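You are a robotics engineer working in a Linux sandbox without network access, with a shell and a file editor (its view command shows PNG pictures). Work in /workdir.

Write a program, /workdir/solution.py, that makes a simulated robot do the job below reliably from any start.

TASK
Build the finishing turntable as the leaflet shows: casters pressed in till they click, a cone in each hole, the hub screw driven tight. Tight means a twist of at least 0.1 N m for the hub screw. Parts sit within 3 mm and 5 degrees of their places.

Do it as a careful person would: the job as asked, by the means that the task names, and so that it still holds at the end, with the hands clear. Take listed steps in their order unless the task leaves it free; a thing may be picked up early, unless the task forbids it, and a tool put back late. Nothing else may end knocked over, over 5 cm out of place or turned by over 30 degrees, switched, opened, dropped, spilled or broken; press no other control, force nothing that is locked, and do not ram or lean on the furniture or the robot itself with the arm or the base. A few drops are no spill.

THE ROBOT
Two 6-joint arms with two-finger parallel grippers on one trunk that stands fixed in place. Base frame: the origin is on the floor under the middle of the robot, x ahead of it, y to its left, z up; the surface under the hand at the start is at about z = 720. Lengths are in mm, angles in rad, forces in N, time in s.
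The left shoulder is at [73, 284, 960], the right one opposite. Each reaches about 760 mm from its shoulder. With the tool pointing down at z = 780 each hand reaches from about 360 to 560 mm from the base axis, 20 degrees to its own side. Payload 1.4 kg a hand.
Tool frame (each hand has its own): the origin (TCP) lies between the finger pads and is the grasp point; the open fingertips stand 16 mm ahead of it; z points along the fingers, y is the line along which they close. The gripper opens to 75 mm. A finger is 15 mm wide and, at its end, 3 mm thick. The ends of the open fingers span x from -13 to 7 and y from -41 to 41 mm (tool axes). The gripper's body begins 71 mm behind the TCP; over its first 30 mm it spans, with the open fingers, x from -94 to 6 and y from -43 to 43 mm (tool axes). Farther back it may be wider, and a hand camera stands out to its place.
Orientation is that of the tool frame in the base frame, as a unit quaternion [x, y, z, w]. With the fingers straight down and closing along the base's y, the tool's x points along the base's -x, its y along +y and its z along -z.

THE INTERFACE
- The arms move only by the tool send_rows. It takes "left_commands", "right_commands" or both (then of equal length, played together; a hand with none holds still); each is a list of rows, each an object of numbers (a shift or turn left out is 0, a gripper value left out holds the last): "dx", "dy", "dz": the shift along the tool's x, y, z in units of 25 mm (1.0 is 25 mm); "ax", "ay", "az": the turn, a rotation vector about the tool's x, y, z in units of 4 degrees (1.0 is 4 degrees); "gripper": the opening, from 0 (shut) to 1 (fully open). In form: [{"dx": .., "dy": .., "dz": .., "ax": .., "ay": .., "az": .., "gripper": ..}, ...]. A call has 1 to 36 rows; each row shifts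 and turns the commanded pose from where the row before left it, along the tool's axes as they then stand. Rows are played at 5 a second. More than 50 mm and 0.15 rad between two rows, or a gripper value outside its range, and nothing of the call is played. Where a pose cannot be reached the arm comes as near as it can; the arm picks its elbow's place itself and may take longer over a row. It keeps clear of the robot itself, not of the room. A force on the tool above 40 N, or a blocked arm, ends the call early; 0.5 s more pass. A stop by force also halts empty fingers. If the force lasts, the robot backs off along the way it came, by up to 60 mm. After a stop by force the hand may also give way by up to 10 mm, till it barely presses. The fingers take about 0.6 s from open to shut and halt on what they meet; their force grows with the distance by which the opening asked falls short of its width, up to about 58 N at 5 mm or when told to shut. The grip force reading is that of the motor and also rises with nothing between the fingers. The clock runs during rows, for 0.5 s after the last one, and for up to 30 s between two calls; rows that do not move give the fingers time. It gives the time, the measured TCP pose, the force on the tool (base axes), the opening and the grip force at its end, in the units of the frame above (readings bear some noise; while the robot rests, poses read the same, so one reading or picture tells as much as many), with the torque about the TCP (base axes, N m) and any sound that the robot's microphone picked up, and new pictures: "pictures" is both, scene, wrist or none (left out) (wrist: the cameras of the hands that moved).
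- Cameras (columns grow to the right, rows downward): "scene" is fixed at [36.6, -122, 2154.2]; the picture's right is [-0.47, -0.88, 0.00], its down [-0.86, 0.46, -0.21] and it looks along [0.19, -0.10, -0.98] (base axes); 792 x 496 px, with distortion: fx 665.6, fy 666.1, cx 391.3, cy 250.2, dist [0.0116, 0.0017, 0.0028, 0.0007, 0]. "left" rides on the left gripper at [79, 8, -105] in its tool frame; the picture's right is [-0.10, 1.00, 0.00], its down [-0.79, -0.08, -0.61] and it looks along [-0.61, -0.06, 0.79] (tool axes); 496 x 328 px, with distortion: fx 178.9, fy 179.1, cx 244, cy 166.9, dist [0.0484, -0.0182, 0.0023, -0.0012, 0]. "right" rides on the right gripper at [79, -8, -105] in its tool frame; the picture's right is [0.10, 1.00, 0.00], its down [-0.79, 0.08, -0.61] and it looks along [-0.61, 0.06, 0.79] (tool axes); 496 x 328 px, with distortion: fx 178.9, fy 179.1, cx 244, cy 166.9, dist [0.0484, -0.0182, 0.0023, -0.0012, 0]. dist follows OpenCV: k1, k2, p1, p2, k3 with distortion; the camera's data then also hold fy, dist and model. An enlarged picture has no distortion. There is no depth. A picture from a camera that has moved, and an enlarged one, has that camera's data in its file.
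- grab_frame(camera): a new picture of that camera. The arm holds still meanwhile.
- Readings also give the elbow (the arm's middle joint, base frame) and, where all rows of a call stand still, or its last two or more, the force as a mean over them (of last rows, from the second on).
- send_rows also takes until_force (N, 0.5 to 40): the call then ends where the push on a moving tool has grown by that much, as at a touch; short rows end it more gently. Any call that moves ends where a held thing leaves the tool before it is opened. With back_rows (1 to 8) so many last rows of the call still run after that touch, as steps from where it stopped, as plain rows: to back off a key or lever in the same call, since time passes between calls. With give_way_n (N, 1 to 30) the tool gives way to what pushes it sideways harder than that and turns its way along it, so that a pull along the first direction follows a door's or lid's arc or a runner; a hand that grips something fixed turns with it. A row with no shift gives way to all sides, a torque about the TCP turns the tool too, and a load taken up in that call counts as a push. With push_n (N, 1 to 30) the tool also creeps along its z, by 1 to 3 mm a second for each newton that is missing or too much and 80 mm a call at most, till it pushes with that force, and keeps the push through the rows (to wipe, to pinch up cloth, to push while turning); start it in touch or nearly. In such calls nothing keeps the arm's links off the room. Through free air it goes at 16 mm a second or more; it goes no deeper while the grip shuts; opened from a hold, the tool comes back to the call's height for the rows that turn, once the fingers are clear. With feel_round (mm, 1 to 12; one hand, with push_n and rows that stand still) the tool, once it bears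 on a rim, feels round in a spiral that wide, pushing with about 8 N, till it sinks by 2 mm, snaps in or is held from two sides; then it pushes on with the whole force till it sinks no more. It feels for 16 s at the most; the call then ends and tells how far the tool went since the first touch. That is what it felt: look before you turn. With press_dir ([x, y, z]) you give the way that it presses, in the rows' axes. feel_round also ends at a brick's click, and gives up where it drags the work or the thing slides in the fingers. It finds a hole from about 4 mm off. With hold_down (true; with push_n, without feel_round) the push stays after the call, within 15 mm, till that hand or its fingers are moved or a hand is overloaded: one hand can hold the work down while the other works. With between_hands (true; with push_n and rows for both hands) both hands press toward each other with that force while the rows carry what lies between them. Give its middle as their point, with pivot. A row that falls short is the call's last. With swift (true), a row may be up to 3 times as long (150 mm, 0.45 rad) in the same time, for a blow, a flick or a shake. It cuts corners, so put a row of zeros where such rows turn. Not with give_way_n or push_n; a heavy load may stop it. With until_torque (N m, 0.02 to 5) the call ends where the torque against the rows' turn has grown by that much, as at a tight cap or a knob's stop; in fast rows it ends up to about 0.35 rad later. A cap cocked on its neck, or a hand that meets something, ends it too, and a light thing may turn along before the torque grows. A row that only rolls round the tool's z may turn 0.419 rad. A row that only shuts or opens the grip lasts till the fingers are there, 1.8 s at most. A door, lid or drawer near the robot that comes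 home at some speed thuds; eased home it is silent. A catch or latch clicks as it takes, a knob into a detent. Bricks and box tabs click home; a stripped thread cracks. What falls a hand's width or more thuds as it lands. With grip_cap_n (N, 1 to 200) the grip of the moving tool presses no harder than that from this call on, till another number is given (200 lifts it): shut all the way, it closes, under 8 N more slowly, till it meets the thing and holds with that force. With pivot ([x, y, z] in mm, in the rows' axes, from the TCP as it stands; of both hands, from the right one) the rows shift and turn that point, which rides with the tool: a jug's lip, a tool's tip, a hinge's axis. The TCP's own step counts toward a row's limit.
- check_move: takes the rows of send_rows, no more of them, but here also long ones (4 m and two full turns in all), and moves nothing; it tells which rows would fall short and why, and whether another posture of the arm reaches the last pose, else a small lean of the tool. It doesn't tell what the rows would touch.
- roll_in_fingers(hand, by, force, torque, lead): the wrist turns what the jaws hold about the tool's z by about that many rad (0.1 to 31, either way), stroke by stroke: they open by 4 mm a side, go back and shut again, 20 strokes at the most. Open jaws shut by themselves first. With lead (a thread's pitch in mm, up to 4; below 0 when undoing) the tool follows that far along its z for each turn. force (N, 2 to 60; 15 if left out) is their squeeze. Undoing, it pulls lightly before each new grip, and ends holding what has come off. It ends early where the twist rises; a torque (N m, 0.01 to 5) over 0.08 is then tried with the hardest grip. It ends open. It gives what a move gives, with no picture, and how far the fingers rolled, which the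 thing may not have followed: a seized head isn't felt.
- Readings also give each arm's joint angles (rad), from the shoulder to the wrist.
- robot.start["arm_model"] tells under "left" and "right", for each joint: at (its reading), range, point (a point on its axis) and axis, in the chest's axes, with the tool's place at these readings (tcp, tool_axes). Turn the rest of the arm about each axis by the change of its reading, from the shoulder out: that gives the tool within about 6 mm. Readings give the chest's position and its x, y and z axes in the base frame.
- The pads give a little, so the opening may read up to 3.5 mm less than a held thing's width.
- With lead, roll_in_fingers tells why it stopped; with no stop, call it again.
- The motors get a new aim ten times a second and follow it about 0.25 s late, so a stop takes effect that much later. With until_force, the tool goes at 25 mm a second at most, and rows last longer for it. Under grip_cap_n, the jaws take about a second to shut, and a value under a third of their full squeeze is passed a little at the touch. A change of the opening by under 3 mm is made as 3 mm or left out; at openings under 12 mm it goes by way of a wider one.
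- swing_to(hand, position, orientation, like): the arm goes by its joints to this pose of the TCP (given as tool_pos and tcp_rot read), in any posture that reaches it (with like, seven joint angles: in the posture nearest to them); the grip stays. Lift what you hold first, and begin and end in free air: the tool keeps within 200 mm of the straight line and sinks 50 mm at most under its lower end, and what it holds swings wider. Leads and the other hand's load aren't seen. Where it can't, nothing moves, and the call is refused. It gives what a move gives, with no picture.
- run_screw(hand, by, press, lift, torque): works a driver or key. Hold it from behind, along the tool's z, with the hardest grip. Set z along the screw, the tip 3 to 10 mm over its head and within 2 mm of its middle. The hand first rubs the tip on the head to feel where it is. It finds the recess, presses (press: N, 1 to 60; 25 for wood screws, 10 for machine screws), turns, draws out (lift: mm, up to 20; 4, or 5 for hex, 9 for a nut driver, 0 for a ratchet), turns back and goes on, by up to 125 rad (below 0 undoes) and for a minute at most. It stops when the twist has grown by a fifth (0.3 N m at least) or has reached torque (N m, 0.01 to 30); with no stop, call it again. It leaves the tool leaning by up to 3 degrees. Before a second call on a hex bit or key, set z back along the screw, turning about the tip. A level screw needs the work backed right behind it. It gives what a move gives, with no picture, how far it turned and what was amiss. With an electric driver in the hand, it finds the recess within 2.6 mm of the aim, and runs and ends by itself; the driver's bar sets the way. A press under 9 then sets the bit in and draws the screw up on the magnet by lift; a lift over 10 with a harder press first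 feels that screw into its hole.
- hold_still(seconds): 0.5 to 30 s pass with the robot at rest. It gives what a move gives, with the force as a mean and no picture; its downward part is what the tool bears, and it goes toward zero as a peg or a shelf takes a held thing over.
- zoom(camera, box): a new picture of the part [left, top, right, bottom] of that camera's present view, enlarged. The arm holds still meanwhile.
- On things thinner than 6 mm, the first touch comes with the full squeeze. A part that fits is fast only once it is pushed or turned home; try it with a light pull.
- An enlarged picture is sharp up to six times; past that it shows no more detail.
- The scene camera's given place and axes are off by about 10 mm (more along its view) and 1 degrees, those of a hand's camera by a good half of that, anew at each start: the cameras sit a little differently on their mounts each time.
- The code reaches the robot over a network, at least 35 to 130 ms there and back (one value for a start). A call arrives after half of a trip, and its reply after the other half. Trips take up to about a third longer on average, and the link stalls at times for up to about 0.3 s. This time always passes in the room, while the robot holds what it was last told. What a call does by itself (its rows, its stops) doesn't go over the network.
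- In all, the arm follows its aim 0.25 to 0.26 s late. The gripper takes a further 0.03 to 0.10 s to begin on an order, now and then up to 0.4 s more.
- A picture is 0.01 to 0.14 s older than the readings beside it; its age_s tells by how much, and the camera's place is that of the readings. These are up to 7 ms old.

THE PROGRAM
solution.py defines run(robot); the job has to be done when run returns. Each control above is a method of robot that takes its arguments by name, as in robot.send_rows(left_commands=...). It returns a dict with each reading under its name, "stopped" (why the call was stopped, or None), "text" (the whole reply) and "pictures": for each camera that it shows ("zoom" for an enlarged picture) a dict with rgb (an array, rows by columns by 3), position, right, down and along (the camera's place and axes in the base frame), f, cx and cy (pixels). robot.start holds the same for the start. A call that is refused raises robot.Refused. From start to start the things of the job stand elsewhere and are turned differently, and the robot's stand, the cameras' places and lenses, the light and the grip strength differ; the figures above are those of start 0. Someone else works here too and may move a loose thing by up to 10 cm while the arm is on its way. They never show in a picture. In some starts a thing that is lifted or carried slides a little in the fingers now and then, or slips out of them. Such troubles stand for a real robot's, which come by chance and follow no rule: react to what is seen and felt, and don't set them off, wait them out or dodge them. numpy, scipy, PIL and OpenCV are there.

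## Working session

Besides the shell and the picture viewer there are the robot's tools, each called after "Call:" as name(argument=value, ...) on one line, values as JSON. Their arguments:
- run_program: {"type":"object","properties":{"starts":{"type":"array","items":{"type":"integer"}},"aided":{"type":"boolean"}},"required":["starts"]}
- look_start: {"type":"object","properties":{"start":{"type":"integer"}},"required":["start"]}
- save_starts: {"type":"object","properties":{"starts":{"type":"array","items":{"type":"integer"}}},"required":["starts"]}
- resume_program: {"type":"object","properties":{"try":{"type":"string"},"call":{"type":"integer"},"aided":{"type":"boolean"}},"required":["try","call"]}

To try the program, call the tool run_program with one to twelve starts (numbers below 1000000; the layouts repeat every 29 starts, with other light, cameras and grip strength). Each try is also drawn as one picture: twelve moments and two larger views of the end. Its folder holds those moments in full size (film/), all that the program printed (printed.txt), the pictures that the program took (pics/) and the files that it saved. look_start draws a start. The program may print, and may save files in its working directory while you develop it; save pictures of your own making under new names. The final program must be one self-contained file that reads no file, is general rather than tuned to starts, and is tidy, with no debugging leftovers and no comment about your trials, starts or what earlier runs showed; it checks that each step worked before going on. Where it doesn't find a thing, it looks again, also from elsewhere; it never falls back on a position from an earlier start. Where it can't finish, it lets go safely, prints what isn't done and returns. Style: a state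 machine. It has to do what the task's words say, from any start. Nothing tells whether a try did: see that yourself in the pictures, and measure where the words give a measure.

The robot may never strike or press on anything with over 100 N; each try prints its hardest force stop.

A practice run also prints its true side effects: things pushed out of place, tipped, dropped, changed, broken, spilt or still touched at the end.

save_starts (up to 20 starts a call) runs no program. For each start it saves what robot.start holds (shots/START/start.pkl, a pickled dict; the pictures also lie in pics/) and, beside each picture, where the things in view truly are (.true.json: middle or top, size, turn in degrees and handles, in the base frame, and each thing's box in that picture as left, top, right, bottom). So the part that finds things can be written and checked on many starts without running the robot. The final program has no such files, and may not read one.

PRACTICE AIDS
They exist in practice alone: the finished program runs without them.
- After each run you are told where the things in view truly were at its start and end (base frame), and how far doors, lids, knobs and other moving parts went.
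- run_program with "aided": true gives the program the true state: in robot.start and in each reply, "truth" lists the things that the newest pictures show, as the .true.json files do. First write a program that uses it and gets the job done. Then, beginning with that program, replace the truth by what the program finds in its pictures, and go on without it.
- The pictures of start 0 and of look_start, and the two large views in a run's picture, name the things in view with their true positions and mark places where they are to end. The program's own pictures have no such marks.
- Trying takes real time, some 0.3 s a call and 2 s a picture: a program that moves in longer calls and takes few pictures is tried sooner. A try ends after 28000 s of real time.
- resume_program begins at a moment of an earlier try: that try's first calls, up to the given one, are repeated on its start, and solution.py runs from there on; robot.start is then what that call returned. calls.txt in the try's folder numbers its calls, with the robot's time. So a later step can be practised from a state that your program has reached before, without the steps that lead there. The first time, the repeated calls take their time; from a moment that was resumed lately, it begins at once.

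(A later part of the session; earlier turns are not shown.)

```bash
cd /workdir && cat src/l_cell.py src/m_plan.py dev/job.py
```

```text
# ---------------------------------------------------------------- the robot at its table

class Cell:
    """Both arms and all that they know of the table."""

    STATIONS = ((300, 380, -3), (420, 300, 8), (500, 380, 20), (500, 130, 20), (390, 80, 13), (300, 150, -2))
    STATION_HEIGHT, TILES = 1005, ((28, 0, 244, 143), (244, 0, 460, 143))
    HOLED = (BASE, PLATTER, CASTER_TRAY, CONE_TRAY)
    MOUNTED = TABLE + 35

    def __init__(self, robot):
        start = robot.start
        self.scene = Scene()
        self.calibration = Calibration({hand: inverse(read_pose(start, hand)) @ picture_pose(start["pictures"][hand])
                                        for hand in SIDES})
        self.arms = {hand: Hand(robot, hand, self.calibration, self.scene) for hand in SIDES}
        self.survey = []

    def other(self, arm):
        return self.arms["left" if arm.hand == "right" else "right"]

    def make_way(self, arm):
        """Park the other arm unless it holds something, and tell the scene where to reckon with the arms."""
        other = self.other(arm)
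        if not other.held:
            arm.note_place(arm.q)
            other.park()
        arm.note_place(arm.parked)
        other.note_place(other.q if other.held else other.parked)

    def view_of(self, arm, target, distance, radius, opening=None, **wishes):
        """A picture of a point from a well-chosen place, or None if the arm has none."""
        self.make_way(arm)
        q = arm.viewpoint(target, distance, **wishes)[0]
        if q is None:
            return None
        arm.travel(q, opening)
        return arm.look(target, radius)

    def sight(self, target, distance, radius, **wishes):
        """A picture of a point by the nearest empty hand that gets one."""
        for arm in sorted(self.arms.values(), key=lambda arm: length(target - shoulder(arm.side))):
            view = None if arm.held else self.view_of(arm, target, distance, radius, **wishes)
            if view:
                return view
        raise Trouble(f"no camera gets a sight of {target.round()}")

    # ------------------------------------------------------------ the first look round

    def sweep(self, height):
        """Pictures of the whole table from high above it."""
        views = []
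        for arm in self.arms.values():
            self.make_way(arm)
            for x, y, pitch in self.STATIONS:
                pose = hand_pose([x, y * arm.side, self.STATION_HEIGHT + height], 0, pitch)
                arm.follow(arm.between(arm.q, joints_for(arm.side, pose)), arm.FULL_OPENING)
                views += [arm.picture(tile) for tile in self.TILES]
            arm.follow(arm.between(arm.q, arm.parked))
        return views

    def calibrate(self, views):
        """Learn the arms' errors from the plates that these views show, and place those plates in the scene."""
        calibration = self.calibration
        self.survey += views
        for view in views:
            calibration.locate(view)
            holes = find_holes(view, TABLE + 18)
            for plate in self.HOLED:
                fit = find_plate(plate, view, holes, TABLE)
                if fit:
                    calibration.add(view, plate, fit)
        calibration.solve()
        for view in self.survey:
            calibration.locate(view)
        for plate, spot in calibration.latest.items():
            self.scene.set_fixture(plate, calibration.spots[spot])

    def place_fixtures(self):
        """Find the trays and the driver in the survey, and map what else stands about."""
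        scene = self.scene
        for tray in (CASTER_TRAY, CONE_TRAY, HUB_TRAY):
            if tray not in self.calibration.latest:
                scene.fixtures.pop(tray, None)
                fit = find_outline(tray, self.survey, scene.covered(scene.fixtures.values(), 4), TABLE, range(0, 180, 5))
                if fit and fit.support > 0.35:
                    scene.set_fixture(tray, fit.pose)
        for shape, pose in zip((BLOCK, DRIVER), find_driver(self.survey) or ()):
            scene.set_fixture(shape, pose)
        scene.map_clutter(self.survey)

    def study_base(self):
        """Look at the base with both hands from several sides, which ties the arms to each other."""
        for arm in self.arms.values():
            views = []
            for slant, opening in ((30, 42), (30, 20), (45, 68), (10, 75)):
                target = self.scene.fixtures[BASE].middle
                view = self.view_of(arm, target, 320, 125, opening, slant=slant, unlike=views, margin=60)
                views += [view] if view else []
            self.calibration.find_fingers(arm.hand, views)
            self.calibrate(views)

    # ------------------------------------------------------------ keeping up with things

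    def level_of(self, plate):
        return self.MOUNTED if self.scene.fixtures[plate].pose[2, 3] > (TABLE + self.MOUNTED) / 2 else TABLE

    def place_plate(self, plate, pose):
        """Note a plate's pose; the base stays under a mounted platter."""
        self.scene.set_fixture(plate, pose)
        if self.level_of(plate) == self.MOUNTED:
            self.scene.set_fixture(BASE, placed(self.scene.fixtures[BASE].pose, [*place(pose)[:2], TABLE]))

    def fit_plate(self, plate, view, span, spin):
        """A plate's fit in a view, up to a span (mm) and a spin (degrees) from where it was."""
        thing = self.scene.fixtures[plate]
        before = thing.hulls()[1:] + [hull for seat in self.scene.fitted if seat.plate is plate for hull in seat.hulls()]
        before += [hull for arm in self.arms.values() if arm.held and arm.hand != view.hand
                   for hull in arm.held.shape.hulls(arm.pose @ arm.held.pose) + FINGERS.hulls(arm.pose, arm.opening)]
        view = view.without(before)
        across = np.linspace(-span, span, 9)
        x, y, angle = grid(across, across, np.arange(-spin, spin + 1, 2)).T
        poses = shift(x, y) @ thing.pose @ turn(2, np.radians(angle))
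        merit = edge_score(plate.all_edges, poses, view, 1.5) - 0.01 * ((x ** 2 + y ** 2) / span ** 2 + (angle / spin) ** 2)
        start = poses[merit.argmax()]
        level = leaning([*place(start)[:2], self.level_of(plate)], np.degrees(np.arctan2(start[1, 0], start[0, 0])), 0)
        return fit_pose(plate, start, [view], spread_matrix((0.5, 0.5, 3), (3, 3, 2)), (2.5, 1.5, 1.0, 0.6), level)

    def track(self, plate, view, span=5.0, spin=6):
        """Follow a plate in a view; tells whether it was there."""
        fit = self.fit_plate(plate, view, span, spin)
        if fit.support > 0.55:
            self.place_plate(plate, fit.pose)
        return fit.support > 0.55

    def refind(self, plate):
        """Look for a plate that is no longer where it was."""
        scene, thing, views = self.scene, self.scene.fixtures[plate], []
        for _ in range(2):
            views.append(self.sight(thing.middle, 340, 230, slant=15, unlike=views, apart=25, margin=70))
        others = [other for other in scene.fixtures.values() if length((other.middle - thing.middle)[:2]) > 30]
        ignored = scene.covered(others, 4) | scene.crowded | (length(COARSE.points(TABLE) - thing.middle) > 260)
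        heading = np.degrees(np.arctan2(thing.pose[1, 0], thing.pose[0, 0]))
        fit = find_outline(plate, views, ignored, self.level_of(plate), heading + np.arange(-40, 41, 5) * (plate is BASE))
        if fit:
            self.place_plate(plate, plate.turned_like(fit.pose, thing.pose))
        if not fit or not any(self.track(plate, view, 8, 30) for view in views):
            raise Trouble(f"the {plate.name} isn't to be seen near its last place")

    def refind_driver(self):
        views = []
        for _ in range(2):
            views.append(self.sight(self.scene.fixtures[BLOCK].middle, 380, 230, slant=40, unlike=views, margin=70,
                                    skip=[self.scene.fixtures[BLOCK], self.scene.fixtures[DRIVER]]))
        for shape, pose in zip((BLOCK, DRIVER), find_driver(views) or ()):
            self.scene.set_fixture(shape, pose)

    def notice(self, views, wanted, near, radius):
        """Find the loose parts that views show round a point, in place of those known there."""
        scene = self.scene
        found = find_parts(scene, [Evidence(view, scene) for view in views], wanted, near, radius)
        scene.loose = [part for part in scene.loose if length((part.middle - near)[:2]) > 0.7 * radius
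                       and all(new.distance(part.middle[None])[0] > 5 for new in found)]
        scene.loose += [Thing(part.shape, part.pose, part.agreement) for part in found]

    def follow_part(self, arm, part):
        """Fit a part anew in a picture by the hand that is about to take it."""
        if part.shape is PLATTER:
            there = self.track(PLATTER, arm.look(part.middle, 110), 8)
        else:
            pose, shown, agreement = relocate(self.scene, part, arm.look(part.middle, 0.65 * part.shape.extent + 14))
            there = shown < 0.3 or agreement > -0.2
            part.pose = pose if there else part.pose
        if not there:
            raise Trouble(f"the {part.shape.name} isn't under the hand")

    def measure_seat(self, seat):
        """From two sides: how far (mm, degrees) the part in a seat is off its place, and how well the pictures bear that out."""
        wide, close = [], []
        for _ in range(2):
            wide.append(self.sight(seat.middle, 190, 120, slant=35, unlike=wide, apart=50, skip=[seat]))
            if not self.track(seat.plate, wide[-1], 8, 12):
                self.refind(seat.plate)
                raise Trouble(f"the {seat.plate.name} had moved")
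            close.append(self.arms[wide[-1].hand].look(seat.middle, 36))
            close[-1].pose = inverse(seat.pose) @ close[-1].pose
        fit = fit_pose(seat, np.eye(4), close, spread_matrix(4, 3), (4.0, 2.5, 1.5, 1.0, 0.6))
        return length(carry(fit.pose, seat.shape.middle) - seat.shape.middle)[0], tilt_of(fit.pose), fit.support
# ---------------------------------------------------------------- planning

EASY, WORTH_A_DETOUR, SETTING_DOWN, DEAD_END = 7.0, 16.0, 6.0, 200.0
Push = namedtuple("Push", "cost arm pose")


def cheapest(options):
    return min(options, key=lambda option: option.cost, default=None)


def plan_move(cell, part, takings, seats):
    """The best next move for a part, given some arms' ways to take it: into one of the seats, the far
    ones first, or onto the table as a step toward them. None if there is no such move."""
    takings = {arm: ways for arm, ways in takings.items() if len(ways.costs)}
    if not takings:
        return None
    origin = shoulder(min(takings, key=lambda arm: takings[arm].costs.min()).side)
    least, moves = min(ways.costs.min() for ways in takings.values()), []
    for rank, seat in enumerate(sorted(seats, key=lambda seat: -length(seat.middle - origin))):
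        for arm, ways in takings.items():
            moves += arm.transfers(part, ways, ways_round(seat.pose), 0.5 * rank, seat)
        if moves and cheapest(moves).cost < least + EASY:
            break
    if not moves or cheapest(moves).cost > least + WORTH_A_DETOUR:
        moves += detours(cell, part, takings, seats)
    return cheapest(moves)


def detours(cell, part, takings, seats):
    """Each arm's best way to set a part down on the table, with a view to the moves that must follow."""
    shape = part.shape
    spots = cell.scene.free_spots(part, (part.middle + seats[0].middle) / 2, 6)
    if not len(spots):
        return []
    spot, heading, tilt = grid(range(len(spots)), range(0, 360, 30), shape.stages).T
    rests = leaning(np.c_[spots[spot], np.zeros(len(spot))], heading, tilt) @ shift(z=-shape.middle[0, 2])
    rests[:, 2, 3] += TABLE - shape.hulls(rests)[0][..., 2].min(1)
    rests, goals = spun(rests, [0, 180]), np.concatenate([ways_round(seat.pose)[::2] for seat in seats[::2]])
    tables = []
    for arm in cell.arms.values():
        grasps, pad_cost = arm.grasps(shape, 2, 10)
        there = arm.ease_table(rests, grasps, shape.width + 14, [part])[1].reshape(len(grasps), -1, 2).min(2)
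        tables.append((there, pad_cost, arm.ease_table(goals, grasps, shape.width + arm.RELEASE, [part])[1].min(1)))
    there, pad_cost, home = (np.concatenate(column) for column in zip(*tables))
    stop = SETTING_DOWN + 3.0 * (tilt == 0) * (shape in (CONE, CASTER))
    further = np.full(len(tilt), DEAD_END)
    for _ in range(3):
        onward = np.minimum(home, (there + further).min(1))
        further = np.minimum(stop + (there + (pad_cost + onward)[:, None]).min(0), DEAD_END)
    return [move for arm, ways in takings.items() for move in arm.transfers(part, ways.thinned(), rests, np.repeat(further, 2))]


def plan_push(arm, point):
    """The best pose for pressing down on a point with the shut fingertips."""
    yaw, pitch = grid(np.arange(0, 360, 15), np.arange(-10, 31, 5)).T
    T = hand_pose(point, yaw, pitch) @ shift(*-arm.FINGERTIPS)
    cost = arm.ease(raised(T, 6), 0) + (pitch / 8) ** 2 + 0.5 * length(joints_for(arm.side, T) - arm.q)
    return Push(cost.min(), arm, T[cost.argmin()])


def driver_cost(arm, T, opening, strain=0.0):
    """The cost of tool poses for working with the driver, which may be pressed down with a force (N)."""
    q, fine = arm.reaches(T, 0.02)
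    cost = np.full(len(T), np.inf)
    if fine.any():
        q = q[fine]
        pressed = q + arm.jacobian(q, [0, 0, 0])[..., 5] * -1e-3 * strain / arm.STIFFNESS
        gaps = np.minimum(arm.clearance(q, opening), arm.clearance(pressed, opening))
        cost[fine] = arm.awkwardness(q) + np.where(gaps > 2, 0.04 * np.maximum(15 - gaps, 0) ** 2, np.inf)
    return cost


def plan_driving(arm, takings, top):
    """The best way to stand the driver on the screw's top, given some ways to take it."""
    T = spun(placed(np.eye(4), top), np.arange(0, 360, 10)) @ inverse(takings.grasps)[:, None]
    flat = T.reshape(-1, 4, 4)
    costs = driver_cost(arm, flat, DRIVER.width, 20.0) + np.where(arm.reaches(raised(flat, 30), 0.0)[1], 0, np.inf)
    costs = costs.reshape(T.shape[:2]) + takings.costs[:, None]
    if not np.isfinite(costs).any():
        return []
    row, column = np.unravel_index(costs.argmin(), costs.shape)
    return [Transfer(arm, costs[row, column], takings[row], T[row, column], None)]


def driver_takings(arm, driver):
    """Ways to take the driver by its body from the side and to draw it out of its block."""
    height, pitch, heading = grid(DRIVER.grips, range(40, 76, 5), range(0, 360, 90)).T
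    grasps = inverse(shift(z=height) @ hand_pose(np.zeros(3), heading, pitch) @ shift(z=-2))
    T = driver.pose @ inverse(grasps)
    costs = driver_cost(arm, T, 60) + ((pitch - 55) / 15) ** 2 + 3 * (heading % 180 > 0)
    for other in (raised(T, DRIVER.DRAW), T @ shift(z=-DRIVER.APPROACH)):
        q, fine = arm.reaches(other, 0.0)
        costs += np.where(fine, 0.5 * arm.awkwardness(q), np.inf)
    return Takings(costs, grasps, T, np.full(len(T), arm.FULL_OPENING))[np.isfinite(costs)]
# ---- dev wrapper for the whole job
import zlib as _zl, io as _io, os as _os, resource as _res
NAMES={'painting cone':CONE,'ball caster':CASTER,'bronze sleeve':SLEEVE,'hub washer':WASHER,'hub screw':SCREW,'turntable platter':PLATTER,'turntable base':BASE}
SHAPES={s.name:s for s in (BASE,PLATTER,CASTER_TRAY,CONE_TRAY,HUB_TRAY,BLOCK,DRIVER,HEAD,*KIT)}
_G=globals()
class _P(_pk.Pickler):
    def persistent_id(s,o):
        if o is s.job.robot: return ('robot',)
        if o is s.job.scene.ground: return ('ground',)
        if isinstance(o,(Plate,Solid,Driver)): return ('shape',o.name)
        if isinstance(o,type) and _G.get(o.__name__) is o: return ('class',o.__name__)
        if isinstance(o,np.ndarray) and o.dtype==np.uint8 and o.ndim==3: return ('zeros',o.shape)
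class _U(_pk.Unpickler):
    def persistent_load(s,p):
        return {'robot':lambda:s.robot,'ground':lambda:np.zeros(FINE.shape,np.float32),'shape':lambda:SHAPES[p[1]],'class':lambda:_G[p[1]],'zeros':lambda:np.zeros(p[1],np.uint8)}[p[0]]()
def snapshot(job,state):
    b=_io.BytesIO(); p=_P(b); p.job=job; p.dump(job)
    with open('states.pkl','ab') as f: _pk.dump((job.robot.n,job.robot.t,state.name,_zl.compress(b.getvalue())),f)
def snapshots(run):
    with open(f'/workdir/runs/{run}/states.pkl','rb') as f:
        while True:
            try: yield _pk.load(f)
            except Exception: return
def restore(blob,robot):
    u=_U(_io.BytesIO(_zl.decompress(blob))); u.robot=robot; job=u.load(); job.scene.lay_ground()
    class R: start=_pk.load(open('/workdir/runs/014_start0/log.pkl','rb'))[2]
    fresh=Job(R)
    for a,b in [(job,fresh),(job.cell,fresh.cell),(job.scene,fresh.scene),*zip(job.cell.arms.values(),fresh.cell.arms.values())]:
        for k,v in vars(b).items():
            if k not in vars(a): setattr(a,k,v)
    return job
def f1(x): return '('+' '.join('%.1f'%v for v in np.ravel(x))+')'
def f0(x): return '('+' '.join('%.0f'%v for v in np.ravel(x))+')'
def true_near(robot,shape,p):
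    ts=[t for t in robot.truth or [] if NAMES.get(t['name']) is shape]
    if not ts: return ''
    t=min(ts,key=lambda t:length(np.array(t['centre'])-p)); return f"T{f0(t['centre'])}t{t['tilt']}"
def around(cls,name,after):
    f=getattr(cls,name) if not isinstance(cls,dict) else cls[name]
    def g(*a,**k):
        t0=_time.process_time(); r=f(*a,**k); after(r,_time.process_time()-t0,*a,**k); return r
    if isinstance(cls,dict): cls[name]=g
    else: setattr(cls,name,g)
def say(*a): print('   ',*a)
def instrument(robot):
    S={'state':''}
    def kept(v,dt,a,*b,**k): keep(S['state'],v,n=robot.n,held=a.held and (a.held.shape.name,a.held.pose))
    around(Arm,'picture',kept)
    around(Hand,'peck',lambda r,dt,a,rim,entry:say('peck',r,'depth %.1f'%(rim-a.foot[2]),'#%d'%robot.n))
    around(Hand,'aim',lambda r,dt,a,goal,h,*b:say('aim',r,f1(a.foot-place(goal)),'tilt %.1f'%tilt_of(a.pose@a.held.pose)))
    def insp(r,dt,a):
        p=a.held.pose; say('held %.2f'%r,f1(a.pinched(p)),'lean %.1f %.1f'%(np.degrees(np.arctan2(p[0,2],-p[2,2])),np.degrees(np.arcsin(p[1,2]))),'h %.1f'%((a.pinched(p)-place(p))@p[:3,2]),'w',a.opening)
    around(Hand,'inspect',insp)
    around(Cell,'fit_plate',lambda r,dt,c,plate,view,*b:say('plate',plate.name,'%.2f'%r.support,'sight %.2f'%r.in_sight,f1(step_between(c.scene.fixtures[plate].pose,r.pose)[2:]*[57.3,1,1,1]),'#%d'%robot.n))
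    around(Cell,'measure_seat',lambda r,dt,c,seat:say('seat %.1f mm %.1f deg %.2f'%r,f0(seat.middle),true_near(robot,seat.shape,seat.middle)))
    around(_G,'find_parts',lambda r,dt,sc,*b:say('found %.0fs'%dt,'; '.join(f'{p.shape.name}{f0(p.middle)}t{tilt_of(p.pose):.0f} a{p.agreement:.2f} {true_near(robot,p.shape,p.middle) if len(r)<5 else ""}' for p in r)))
    around(_G,'relocate',lambda r,dt,sc,part,*b:say('reloc',f1(place(r[0])-place(part.pose)),'shown %.2f agree %.2f'%r[1:]))
    def pm(m,dt,c,part,*b):
        say('plan %.0fs'%dt,m and f"{m.arm.hand} cost {m.cost:.1f} {'seat' if m.seat else 'TABLE'}{f0(place(m.setting@m.grasp))} t{tilt_of(m.setting@m.grasp):.0f} slant {180-tilt_of(m.taking):.0f}/{180-tilt_of(m.setting):.0f} open {m.opening}")
    around(_G,'plan_move',pm)
    around(_G,'pin',lambda r,dt,*b:say('pin %.2f'%r))
    around(_G,'find_bit',lambda r,dt,v,g,s:say('bit %.2f'%r[1],'vs guess',f1(place(r[0])-place(g)),'miss',f1(place(r[0])-place(S['job'].screw_top)),'tilt %.1f'%tilt_of(r[0])))
    around(Hand,'grip',lambda r,dt,a,p:say('grip',a.opening))
    around(Calibration,'find_fingers',lambda r,dt,c,h,v:say('fingers',h,r))
    read=Arm.read
    def rd(a,reply):
        if reply.get('heard') and reply is not getattr(a,'reply',None): say('HEARD',reply['heard'],'#%d'%robot.n)
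        read(a,reply)
    Arm.read=rd
    step=Job.step
    def st(job,state):
        S['state']=state.name; S['job']=job
        if job.cell.survey is None: snapshot(job,state)
        print(f'#{robot.n} {robot.t:.0f}s cpu{_time.process_time():.0f} {state.name}',job.free[0].shape.name if job.free else '',len(job.free))
        if state.name==STOP or robot.t>LONGEST: raise SystemError('stop')
        return step(job,state)
    Job.step=st
    return S
def verdict(robot):
    robot.grab_frame(camera='scene'); T=robot.truth or []
    get=lambda n:[t for t in T if t['name']==n]
    for n in NAMES:
        print('END',n,' '.join(f"{f0(t['centre'])}t{t['tilt']}" for t in get(n)))
    print('END',[(t['name'][-5:],t['centre'],t.get('tilt',t.get('now'))) for t in T if 'screwdriver' in t['name']])
STOP,LONGEST=None,9000
def go(robot):
    S=instrument(robot)
    try:
        if robot.start['time_s']>0:
            run=open('/workdir/resume.txt').read().split()[0]; t=robot.start['time_s']
            n,t0,name,blob=min(snapshots(run),key=lambda s:abs(s[1]-t)+1e-9*s[0]); print('resumed',n,t0,t,name)
            job=restore(blob,robot); robot.n,robot.t=n,t
            job.run(State[name])
        else: Job(robot).run()
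    except SystemError: pass
    finally:
        print('END t %.0f calls %d cpu %.0f mem %d'%(robot.t,robot.n,_time.process_time(),_res.getrusage(0).ru_maxrss/1024))
        if robot.truth: verdict(robot)
```

```bash
cd /workdir && cat src/d_shapes.py src/e_calibration.py
```

```text
# ---------------------------------------------------------------- shapes of the kit and the hand

TABLE = 720.0


def box_distance(points, low, high):
    outside = np.maximum(np.asarray(low) - points, points - np.asarray(high))
    return length(np.maximum(outside, 0)) + np.minimum(outside.max(-1), 0)


def pillar_distance(points, x, y, radius, low, high):
    flat = np.stack([np.hypot(points[..., 0] - x, points[..., 1] - y), points[..., 2]], -1)
    return box_distance(flat, (-1e3, low), (radius, high))


class Plate:
    """A flat wooden part with holes; its origin is the middle of its underside.
    Pillars and screw heads on it are given as x, y, radius and height of the top."""

    def __init__(self, name, half, thickness, holes, hole_radius, pillars=()):
        self.name, self.half, self.thickness, self.pillars = name, half, thickness, pillars
        self.holes, self.hole_radius = np.array(holes, float).reshape(-1, 2), hole_radius
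        self.turns = 6 if len(half) == 1 else 2
        if len(half) == 1:
            self.rim = ring(half[0], thickness, 40)
            self.outline = Edges.circle(half[0], thickness, 90, contrast=-1)
        else:
            self.rim = np.array([[a * half[0], b * half[1], thickness] for a, b in ((1, 1), (-1, 1), (-1, -1), (1, -1))])
            self.outline = Edges.join([Edges.line(a, b, unit((a + b) * [1, 1, 0]), 20, -1)
                                       for a, b in zip(self.rim, np.roll(self.rim, -1, 0))])
        self.all_edges = Edges.join([self.outline] + [Edges.circle(hole_radius, thickness, 16, hole, 1)
                                                      for hole in self.holes])
        self.extent, self.middle = length(self.rim).max() + 10, np.array([[0, 0, thickness / 2]])
        self.spheres = np.c_[ring(half[0] - thickness / 2, thickness / 2, 36), np.full(36, thickness / 2)]

    def hole(self, index):
        return np.r_[self.holes[index], self.thickness]

    def turned_like(self, T, other):
        """Of the poses that look the same as T, the one nearest to the other."""
        poses = T @ turn(2, 2 * np.pi * np.arange(self.turns) / self.turns)
        return poses[(poses[:, :3, 0] @ other[:3, 0]).argmax()]

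    def edges(self, view, T):
        return self.all_edges

    def hulls(self, T):
        pillars = [np.r_[ring(radius, self.thickness, 12, (x, y)), ring(radius, top, 12, (x, y))]
                   for x, y, radius, top in self.pillars]
        return [carry(T, points) for points in [np.r_[self.rim, self.rim * [1, 1, 0]]] + pillars]

    def emboss(self, ground, T):
        FINE.fill(ground, carry(T, self.rim), T[2, 3] + self.thickness)
        for hole in self.holes:
            FINE.fill(ground, carry(T, ring(self.hole_radius + 1.2, 0, 16, hole)), T[2, 3])
        for x, y, radius, top in self.pillars:
            FINE.fill(ground, carry(T, ring(radius - 1.2, 0, 16, (x, y))), T[2, 3] + top)

    def distance(self, points):
        if len(self.half) == 1:
            nearest = pillar_distance(points, 0, 0, self.half[0], 0, self.thickness)
        else:
            nearest = box_distance(points, self.rim[2] * [1, 1, 0], self.rim[0])
        for x, y, radius, top in self.pillars:
            nearest = np.minimum(nearest, pillar_distance(points, x, y, radius, 0, top))
        return nearest


class Block(Plate):
    """A plate so thick that its sides show."""

    def edges(self, view, T):
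        return Edges.box(self.rim[2] * [1, 1, 0], self.rim[0], carry(inverse(T), view.eye[None])[0], outline_only=True)


class Solid:
    """A turned part; its origin is the middle of its lower end.

    The profile is a closed outline of radius and height, anticlockwise. Rests are the tilts at
    which it lies still on a flat top. Metal shows its colour only where it mirrors the room above."""

    def __init__(self, name, profile, colour, rests, metal=False, bore=0.0):
        self.name, self.colour, self.rests, self.metal = name, colour, rests, metal
        self.profile = np.array(profile, float)
        self.radius, self.height = self.profile.max(0)
        self.extent = length(self.profile).max()
        self.middle = np.array([[0, 0, self.height / 2]])
        self.stretches = [(a, b) for a, b in zip(self.profile, np.roll(self.profile, -1, 0)) if a[0] + b[0] > 0]
        corners = np.r_[self.profile, [[0, 0], [0, self.height]]]
        self.outer = cv2.convexHull(corners.astype(np.float32))[:, 0].astype(float)
        self.faces = unit((np.roll(self.outer, -1, 0) - self.outer)[:, ::-1] * [1, -1])
        self.hull = np.concatenate([ring(r, z, 16) for r, z in self.outer if r > 0] + [[[0, 0, self.height]]])
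        self.section = cv2.fillPoly(np.zeros((int(self.height * 8) + 17, int(self.radius * 8) + 9), np.uint8),
                                    [np.round(self.profile * 8 + [0, 8]).astype(np.int32)], 1)
        self.section = cv2.erode(self.section, np.ones((3, 3), np.uint8))
        self.spheres = np.c_[self.hull[::2], np.zeros(len(self.hull[::2]))]
        self._spread_probes(bore)

    def _spread_probes(self, bore):
        """Points all over the surface, with normal, area and colour; a bore counts as a dark lid."""
        spacing = np.sqrt(self.radius * (self.radius + self.height)) / 5
        ends = [z for r, z in self.profile if r == bore]
        skins = [(a, b, self.colour) for a, b in self.stretches if max(a[0], b[0]) > bore]
        if bore:
            skins += [(np.array([0, min(ends)]), np.array([bore, min(ends)]), DARK),
                      (np.array([bore, max(ends)]), np.array([0, max(ends)]), DARK)]
        probes = []
        for a, b, colour in skins:
            out, up = unit(b - a)[::-1] * [1, -1]
            count = int(np.ceil(length(b - a) / spacing))
            for r, z in a + (b - a) * ((np.arange(count) + 0.5) / count)[:, None]:
                around = max(int(2 * np.pi * r / spacing), 4)
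                area = 2 * np.pi * r * length(b - a) / count / around
                probes.append(np.c_[ring(r, z, around), ring(out, up, around), np.tile([area, colour], (around, 1))])
        probes = np.concatenate(probes)
        self.points, self.normals, self.areas = probes[:, :3], probes[:, 3:6], probes[:, 6]
        self.colours = probes[:, 7].astype(int)
        self.skin = np.concatenate([self.points[self.colours != DARK]] + [ring(r, z, 16) for r, z in self.profile])
        self.bulk = (self.areas @ self.points / self.areas.sum())[None]
        directions = leaning(np.zeros(3), *grid(np.arange(0, 360, 15), np.arange(0, 181, 5)).T)[:, None, :3, 2]
        self.unhidden = ~self.hides(self.points + 0.3 * self.normals, directions).reshape(24, 37, -1)

    def hides(self, points, directions):
        """Whether the part itself lies in the way from points on it along directions."""
        hidden = False
        for step in np.geomspace(0.6, 2 * self.extent, 22):
            way = points + step * directions
            row = np.clip(np.round(way[..., 2] * 8 + 8).astype(int), 0, self.section.shape[0] - 1)
            column = np.minimum(np.round(np.hypot(way[..., 0], way[..., 1]) * 8).astype(int), self.section.shape[1] - 1)
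            hidden = hidden | (self.section[row, column] > 0)
        return hidden

    def areas_seen(self, eyes):
        """The probes' areas, or zero where the part hides them from the eyes (in its own axes)."""
        toward = unit(eyes - self.middle)
        heading, tilt = np.degrees([np.arctan2(toward[:, 1], toward[:, 0]), np.arccos(np.clip(toward[:, 2], -1, 1))])
        return self.areas * self.unhidden[np.rint(heading / 15).astype(int) % 24, np.rint(tilt / 5).astype(int)]

    def edges(self, view, T):
        eye = carry(inverse(T), view.eye[None])[0]
        parts = [Edges.circle(r, z, int(np.clip(3 * r, 12, 40))) for r, z in self.profile if r > 2]
        for a, b in self.stretches:
            out, up = unit(b - a)[::-1] * [1, -1]
            cosine = (a[0] - (eye[2] - a[1]) * up / max(out, 0.01)) / max(length(eye[:2]), 1e-6)
            if out > 0.2 and length(b - a) > 1.5 and abs(cosine) < 1:
                for side in (-1, 1):
                    around = turn(2, np.arctan2(eye[1], eye[0]) + side * np.arccos(cosine))
                    start, end, normal = carry(around, np.array([(a[0], 0, a[1]), (b[0], 0, b[1]), (out, 0, up)]))
                    parts.append(Edges.line(start, end, normal, int(length(b - a) / 1.6) + 1))
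        edges = Edges.join(parts)
        return edges[~self.hides(edges.points, unit(eye - edges.points))]

    def hulls(self, T):
        return [carry(T, self.hull)]

    def distance(self, points):
        flat = np.stack([length(points[..., :2]), points[..., 2]], -1)
        sides = self.faces[:, 0] > -0.5
        return (flat @ self.faces[sides].T - (self.faces * self.outer).sum(1)[sides]).max(-1)


class Rod(Solid):
    """A turned part that is told by its lengthwise edges alone."""

    def edges(self, view, T):
        edges = super().edges(view, T)
        return edges[abs(edges.tangents[:, 2]) > 0.9]


class Driver:
    """The electric driver; its origin is the tip of its bit, and its grip pads face along y."""

    name = "driver"
    BODY = np.array([[-20.0, -19.7, 114.0], [20.0, 19.7, 244.0]])
    BAR = np.array([[-28.0, -4.0, 98.0], [20.0, 4.0, 106.0]])
    SHAFT_RADIUS, COLLAR, REST = 3.4, (14.0, 87.0), TABLE + 6
    APPROACH, DRAW = 75.0, 78.0
    extent, middle = 245.0, np.array([[0, 0, 120.0]])
    spheres = np.r_[grid([0], [0], np.arange(3.4, 87, 8), [SHAFT_RADIUS]), grid([0], [0], [110, 140, 170, 200, 225], [29])]

    def edges(self, view, T):
        eye = carry(inverse(T), view.eye[None])[0]
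        body = Edges.box(*self.BODY, eye, outline_only=True)
        body.points[:, :2] *= 1 - 0.05 * abs(np.sin(2 * np.arctan2(eye[1], eye[0])))
        bar = Edges.box(self.BAR[0], self.BAR[1] * [-0.8, 1, 1], eye, outline_only=True)
        return Edges.join([body[body.points[:, 2] < 235], bar[bar.points[:, 0] < -16.1]])

    def emboss(self, ground, T):
        FINE.fill(ground, carry(T, ring(self.COLLAR[0], 0, 12)), T[2, 3] + self.BODY[1, 2])

    def hulls(self, T):
        collar = np.r_[ring(self.COLLAR[0], self.COLLAR[1], 12), ring(self.COLLAR[0], self.BODY[0, 2], 12)]
        shaft = np.r_[ring(self.SHAFT_RADIUS, 0, 8), ring(self.SHAFT_RADIUS, self.COLLAR[1], 8)]
        return [carry(T, points) for points in (grid(*self.BODY.T), grid(*self.BAR.T), collar, shaft)]

    def distance(self, points):
        return np.minimum.reduce([box_distance(points, *self.BODY), box_distance(points, *self.BAR),
                                  pillar_distance(points, 0, 0, self.COLLAR[0], 0, self.BODY[0, 2])])


class Fingers:
    """The gripper in its tool frame. Each section of a finger is z, least x, greatest x, thickness."""

    TIP = 16.0
    SECTIONS = np.array([[16, -7.5, 5.5, 3], [-11, -26, 6.5, 7], [-35, -47, 7.5, 17], [-52, -94, 8, 23], [-71, -94, 9, 27]])
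    BODY = np.array([[x, y, z] for x in (-97, 8) for y in (-66, 66) for z in (-71, -100)], float)
    INNER_EDGE = ((3.5, 16.0), (-5.8, 16.0), (-19.0, -1.5), (-29.0, -13.0))
    OUTER_EDGE = ((2.3, 14.0), (6.3, -10.0), (13.4, -28.0))

    def edges(self, view, T):
        parts = []
        for side in (-1, 1):
            face = side * view.opening / 2
            ridge = [(6.5, face + side * thickness, z) for thickness, z in self.OUTER_EDGE]
            parts += [Edges.line(a, b, (0, side, 0), 10) for a, b in zip(ridge, ridge[1:])]
            parts.append(Edges.line((5, face + 0.4 * side, self.TIP), (5, face + 1.8 * side, self.TIP), (1, 0, 1), 4))
            if view.opening / 2 > side * carry(inverse(T), view.eye[None])[0, 1] + 6:
                inner = [(x, face, z) for x, z in self.INNER_EDGE]
                parts += [Edges.line(a, b, (0, -side, 0), 7) for a, b in zip(inner, inner[1:])]
        return Edges.join(parts)

    def spheres(self, opening):
        """The whole hand as rows of x, y, z and radius."""
        balls = []
        for z in (14.5, 10.5, 6.5, 2, -3, -8, -14, -21, -30, -42, -58):
            low, high, thickness = (np.interp(-z, -self.SECTIONS[:, 0], self.SECTIONS[:, k]) for k in (1, 2, 3))
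            across = np.linspace(low + thickness / 2, high - thickness / 2, 4)
            balls.append(grid(across, np.array([-0.5, 0.5]) * (opening + thickness), [z], [thickness / 2]))
        return np.concatenate(balls + [grid([-82, -57, -32, -7], [-50, -25, 0, 25, 50], [-86], [16]),
                                       grid([-44], [0], [-120, -155, -190], [40]),
                                       grid([10, 35, 60], [0], [-125], [15]), [[86, 0, -114, 26]]])

    def hulls(self, T, opening, margin=1.0):
        pieces = [self.BODY]
        for side in (-1, 1):
            corners = [[[x, side * (opening / 2 + y), z + margin] for x in (low - margin, high + margin)
                        for y in (-margin, thickness + margin)] for z, low, high, thickness in self.SECTIONS]
            pieces += [np.array(a + b) for a, b in zip(corners, corners[1:])]
        return [carry(T, piece) for piece in pieces]


class Balls:
    """Spheres given as rows of x, y, z and radius."""

    def __init__(self, spheres):
        self.spheres, self.middle = spheres, spheres[:, :3].mean(0)[None]
        self.extent = (length(spheres[:, :3] - self.middle) + spheres[:, 3]).max()

    def distance(self, points):
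        return np.minimum.reduce([length(points - ball[:3]) - ball[3] for ball in self.spheres])


FINGERS, DRIVER = Fingers(), Driver()
BASE = Plate("base", (86, 86), 21, ring(64, 0, 6)[:, :2], 8.0, [(0, 0, 6, 67)])
PLATTER = Plate("platter", (92,), 12, ring(70, 0, 6)[:, :2], 4.0, [(0, 0, 22, 28)])
CASTER_TRAY = Plate("caster tray", (48, 78), 18, grid([-27, 27], [-54, 0, 54]), 8.7, [(0, y, 4.5, 19) for y in (-71, 71)])
CONE_TRAY = Plate("cone tray", (53, 88), 18, grid([-30, 30], [-60, 0, 60]), 4.7, [(0, y, 4.5, 19) for y in (-81, 81)])
HUB_TRAY = Plate("hub tray", (28, 85), 18, [(0, -60)], 3.5, [(0, 56, 5.5, 30), (0, -78, 4.5, 19), (0, 78, 4.5, 19)])
BLOCK = Block("driver block", (35, 52.5), 70, [(0, 0)], 4.5)

CONE = Solid("cone", [(0, 0), (2.9, 0), (3.9, 1), (3.9, 8), (14, 8), (14, 17.8), (1, 45.6), (0, 46)], YELLOW, (0, 38, 115))
CASTER = Solid("caster", [(0, 0), (6.7, 0), (7.9, 1.2), (7.9, 10), (11, 10), (11, 19), (10, 20), (6.2, 20), (4.5, 22.4),
                          (2, 23.7), (0, 24)], STEEL, (0, 72), metal=True)
SLEEVE = Solid("sleeve", [(7.2, 0), (9, 0), (10, 1), (10, 45), (9, 46), (7.2, 46), (6.2, 45), (6.2, 1)],
               YELLOW, (0, 90), metal=True, bore=6.2)
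WASHER = Solid("washer", [(3.3, 3.6), (10.2, 3.6), (10.2, 0.8), (11, 0), (17, 0), (17, 8), (16, 9), (4.1, 9), (3.3, 8.2)],
               BLACK, (0, 90, 180), bore=3.3)
SCREW = Solid("screw", [(0, 0), (2.9, 0), (2.9, 16), (5.4, 16), (5.4, 18.5), (4, 20), (0, 20)], STEEL, (81, 180), metal=True)
HEAD = Solid("screw head", [(0, 13), (2.9, 13), *SCREW.profile[2:]], STEEL, ())
BIT = Solid("bit", [(0, 0), (0.8, 0), (2.8, 8.5), (2.8, 24.5), (3.4, 25), (3.4, 86), (8.5, 86), (14.3, 94), (14.3, 113), (0, 113)], STEEL, ())
SHAFT = Rod("shaft", BIT.profile, STEEL, ())


def handled(shape, width, grips, stages, weight):
    """Tell how a part is handled: its width (mm) between the fingers, the heights on its axis at which they
    take it, the tilts at which it may be set down on the table, and its weight (N)."""
    shape.width, shape.grips, shape.stages, shape.weight = width, grips, stages, weight


handled(CONE, 28, [15], (0, 40, 46, 115), 0.1)
handled(CASTER, 22, [17], (0, 72), 0.3)
handled(SLEEVE, 20, [36], (0, 90), 0.7)
handled(WASHER, 34, [6, 3], (0, 12, 90, 95, 180), 0.1)
handled(SCREW, 10.8, [17.5], (81,), 0.05)
handled(PLATTER, 44, [19.5], (0,), 2.0)
handled(DRIVER, 43, range(150, 200, 8), (), 4.3)
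KIT = {CASTER: 6, SLEEVE: 1, CONE: 6, WASHER: 1, SCREW: 1}
# ---------------------------------------------------------------- calibration of the arms

def gravity_torques(points, axes, tool):
    """Torque (N m) of the links' weight about each joint."""
    hand = points[..., 4, :] + 70 * tool[..., :3, 2]
    middles = [(points[..., k, :] + points[..., k + 1, :]) / 2 for k in (1, 2, 3)] + [points[..., 4, :], hand]
    torques = np.zeros(points.shape[:-1])
    for last, (middle, mass) in enumerate(zip(middles, (1.47, 0.98, 0.47, 0.4, 0.6)), 2):
        moment = np.cross(middle[..., None, :] - points[..., :last, :], [0, 0, -9.81e-3 * mass])
        torques[..., :last] += (moment * axes[..., :last, :]).sum(-1)
    return torques


class Calibration:
    """Where the hands and their cameras truly are, learnt from pictures of the wooden plates.

    Per arm: joint offsets, sag under gravity, gear play, the stand's tilt and shift, and the
    camera's turn and shift on its mount. Each resting place of a plate is solved for as well."""

    MEAN = np.r_[np.zeros(6), 0, .0007, .001, .01, .015, 0, -.003, -.002, -.0005, -.001, -.001, -.001,
                 0, -.01, 0, np.zeros(9)]
    SPREAD = np.r_[.012, .012, .012, .06, .03, .05, 1e-6, .001, .002, .007, .012, 1e-6, np.full(6, .0008),
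                   .007, .006, 1e-6, 12, 6, 8, np.full(3, .008), np.full(3, 8.0)]
    SIZE = len(MEAN)
    JOINT_NOISE = 0.0007

    def __init__(self, mounts):
        self.nominal = mounts
        self.values = {hand: self.MEAN.copy() for hand in SIDES}
        self.fingers = {}
        self.spots, self.sightings, self.latest = [], [], {}

    def mount(self, hand):
        return nudged(self.nominal[hand], self.values[hand][24:])

    def tool_in_camera(self, hand):
        T = inverse(self.mount(hand))
        return placed(T, self.fingers.get(hand, place(T)))

    def find_fingers(self, hand, views):
        """Measure where the fingers are in front of their camera; tells whether their edges were found."""
        views = [view.alone() for view in views]
        start = inverse(self.mount(hand))
        across = np.arange(-14, 14.1, 1.4)
        offsets = grid(across, across, [0.0]) + np.arange(-28, 28.1, 4)[:, None, None] * unit(place(start))
        poses = shift(*offsets.reshape(-1, 3).T) @ start
        scores = sum(edge_score(FINGERS.edges(view, start), poses, view, 1.2) for view in views)
        fit = fit_pose(FINGERS, poses[scores.argmax()], views, spread_matrix(0.3, 8), (2.0, 1.2, 0.8, 0.5), start)
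        if fit.support > 0.55:
            self.fingers[hand] = place(fit.pose)
        return fit.support > 0.55

    def frames(self, hand, q, play):
        value, side = self.values[hand], SIDES[hand]
        torques = gravity_torques(*joint_frames(side, q))
        points, axes, flange = joint_frames(side, q + value[:6] + value[6:12] * torques + value[12:18] * play)
        stand = nudged(shift(*shoulder(side)), value[18:24]) @ shift(*-shoulder(side))
        return carry(stand, points), axes @ stand[:3, :3].T, stand @ flange, torques

    def camera(self, hand, q, play):
        return self.frames(hand, q, play)[2] @ self.mount(hand)

    def tool(self, hand, q, play=0.0):
        return self.camera(hand, q, play) @ self.tool_in_camera(hand)

    def joints(self, hand, T, rounds=4):
        """The joint readings at which the tool truly has the pose(s) T."""
        side = SIDES[hand]
        q = joints_for(side, T)
        for _ in range(rounds):
            q = joints_for(side, T @ inverse(self.tool(hand, q)) @ forward(side, q))
        return q

    def slack(self, hand):
        """How much farther the joints must be read to have moved, owing to their play."""
        return -self.values[hand][12:18]

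    def locate(self, view):
        view.pose = self.camera(view.hand, view.q, view.play)
        view.tool = view.pose @ self.tool_in_camera(view.hand)
        margin = 1.0 if view.hand in self.fingers else 4.0
        view.clear = 1 - view.paint(view.blank(), FINGERS.hulls(view.tool, view.opening, margin))

    def add(self, view, plate, fit):
        """Note a sighting of a plate that lies on the table."""
        if plate not in self.latest:
            self.latest[plate] = len(self.spots)
            self.spots.append(fit.pose)
        spot = self.spots[self.latest[plate]]
        pose, frame = plate.turned_like(fit.pose, spot), np.kron(np.eye(2), view.pose[:3, :3])
        if length(step_between(spot, pose)[:3]) < 0.8:
            self.sightings.append([view.hand, view.q, view.play, self.latest[plate], inverse(view.pose) @ pose,
                                   frame.T @ fit.information @ frame])

    def split_moved(self):
        """Give a plate a new resting place if its sightings jump at some time; tells whether one did."""
        for plate, spot in self.latest.items():
            own = [s for s in self.sightings if s[3] == spot]
            poses = np.array([self.camera(*s[:3]) @ s[4] for s in own])
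            jumps = length(np.diff(place(poses), axis=0))
            if len(own) > 1 and jumps.max() > 14:
                self.latest[plate] = len(self.spots)
                self.spots.append(poses[-1])
                for sighting in own[jumps.argmax() + 1:]:
                    sighting[3] = self.latest[plate]
                return True
        return False

    def _arm_equations(self, hand, start):
        sightings = [s for s in self.sightings if s[0] == hand]
        if not sightings:
            return
        plays = np.array([s[2] for s in sightings])
        frames = zip(*self.frames(hand, np.array([s[1] for s in sightings]), plays))
        mount = self.mount(hand)
        for (_, _, play, spot, seen, information), (points, axes, flange, torques) in zip(sightings, frames):
            camera = flange @ mount
            implied = camera @ seen

            def turning(about, through):
                return np.c_[about, np.cross(about, place(implied) - through)].T

            def moving(along):
                return np.r_[np.zeros((3, 3)), along]

            joints, R = turning(axes, points), flange[:3, :3]
            J = np.c_[joints, joints * torques, joints * play, turning(np.eye(3), points[0]), moving(np.eye(3)),
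                      turning(R.T, place(camera)), moving(R), -np.eye(6)]
            frame = np.kron(np.eye(2), camera[:3, :3])
            information = frame @ information @ frame.T
            noise = self.JOINT_NOISE ** 2 * joints @ joints.T + np.diag([1e-6] * 3 + [0.04] * 3)
            weight = information @ np.linalg.inv(np.eye(6) + noise @ information)
            gap = step_between(self.spots[spot], implied)
            yield np.r_[start:start + self.SIZE, 2 * self.SIZE + 6 * spot + np.arange(6)], J, weight, gap

    def solve(self):
        count = 2 * self.SIZE + 6 * len(self.spots)
        for strictness in (0, 0, 0.01, 0.1, 1, 1):
            H, g = np.zeros((count, count)), np.zeros(count)

            def add(columns, J, weight, gap):
                H[np.ix_(columns, columns)] += J.T @ weight @ J
                g[columns] -= J.T @ weight @ gap

            for start, hand in zip((0, self.SIZE), SIDES):
                own = start + np.arange(self.SIZE)
                add(own, np.eye(self.SIZE), np.diag(self.SPREAD ** -2), self.values[hand] - self.MEAN)
                if hand in self.fingers:
                    tcp = carry(self.mount(hand), self.fingers[hand][None])[0]
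                    J = np.c_[np.cross(np.eye(3), tcp - place(self.mount(hand))).T, np.eye(3)]
                    add(own[24:], J, np.eye(3) / 0.8 ** 2, tcp)
                for columns, J, weight, gap in self._arm_equations(hand, start):
                    add(columns, J, weight / (1 + gap @ weight @ gap / 15 * strictness), gap)
            for spot, pose in enumerate(self.spots):
                gap = np.r_[np.cross([0, 0, 1], pose[:3, 2]), 0, 0, pose[2, 3] - TABLE]
                add(2 * self.SIZE + 6 * spot + np.arange(6), np.eye(6), spread_matrix((0.03, 0.03, 90), (300, 300, 0.1)), gap)
            step = np.linalg.solve(H, g)
            for start, hand in zip((0, self.SIZE), SIDES):
                self.values[hand] += step[start:start + self.SIZE]
            self.spots = [nudged(pose, s) for pose, s in zip(self.spots, step[2 * self.SIZE:].reshape(-1, 6))]
        if self.split_moved():
            self.solve()
```

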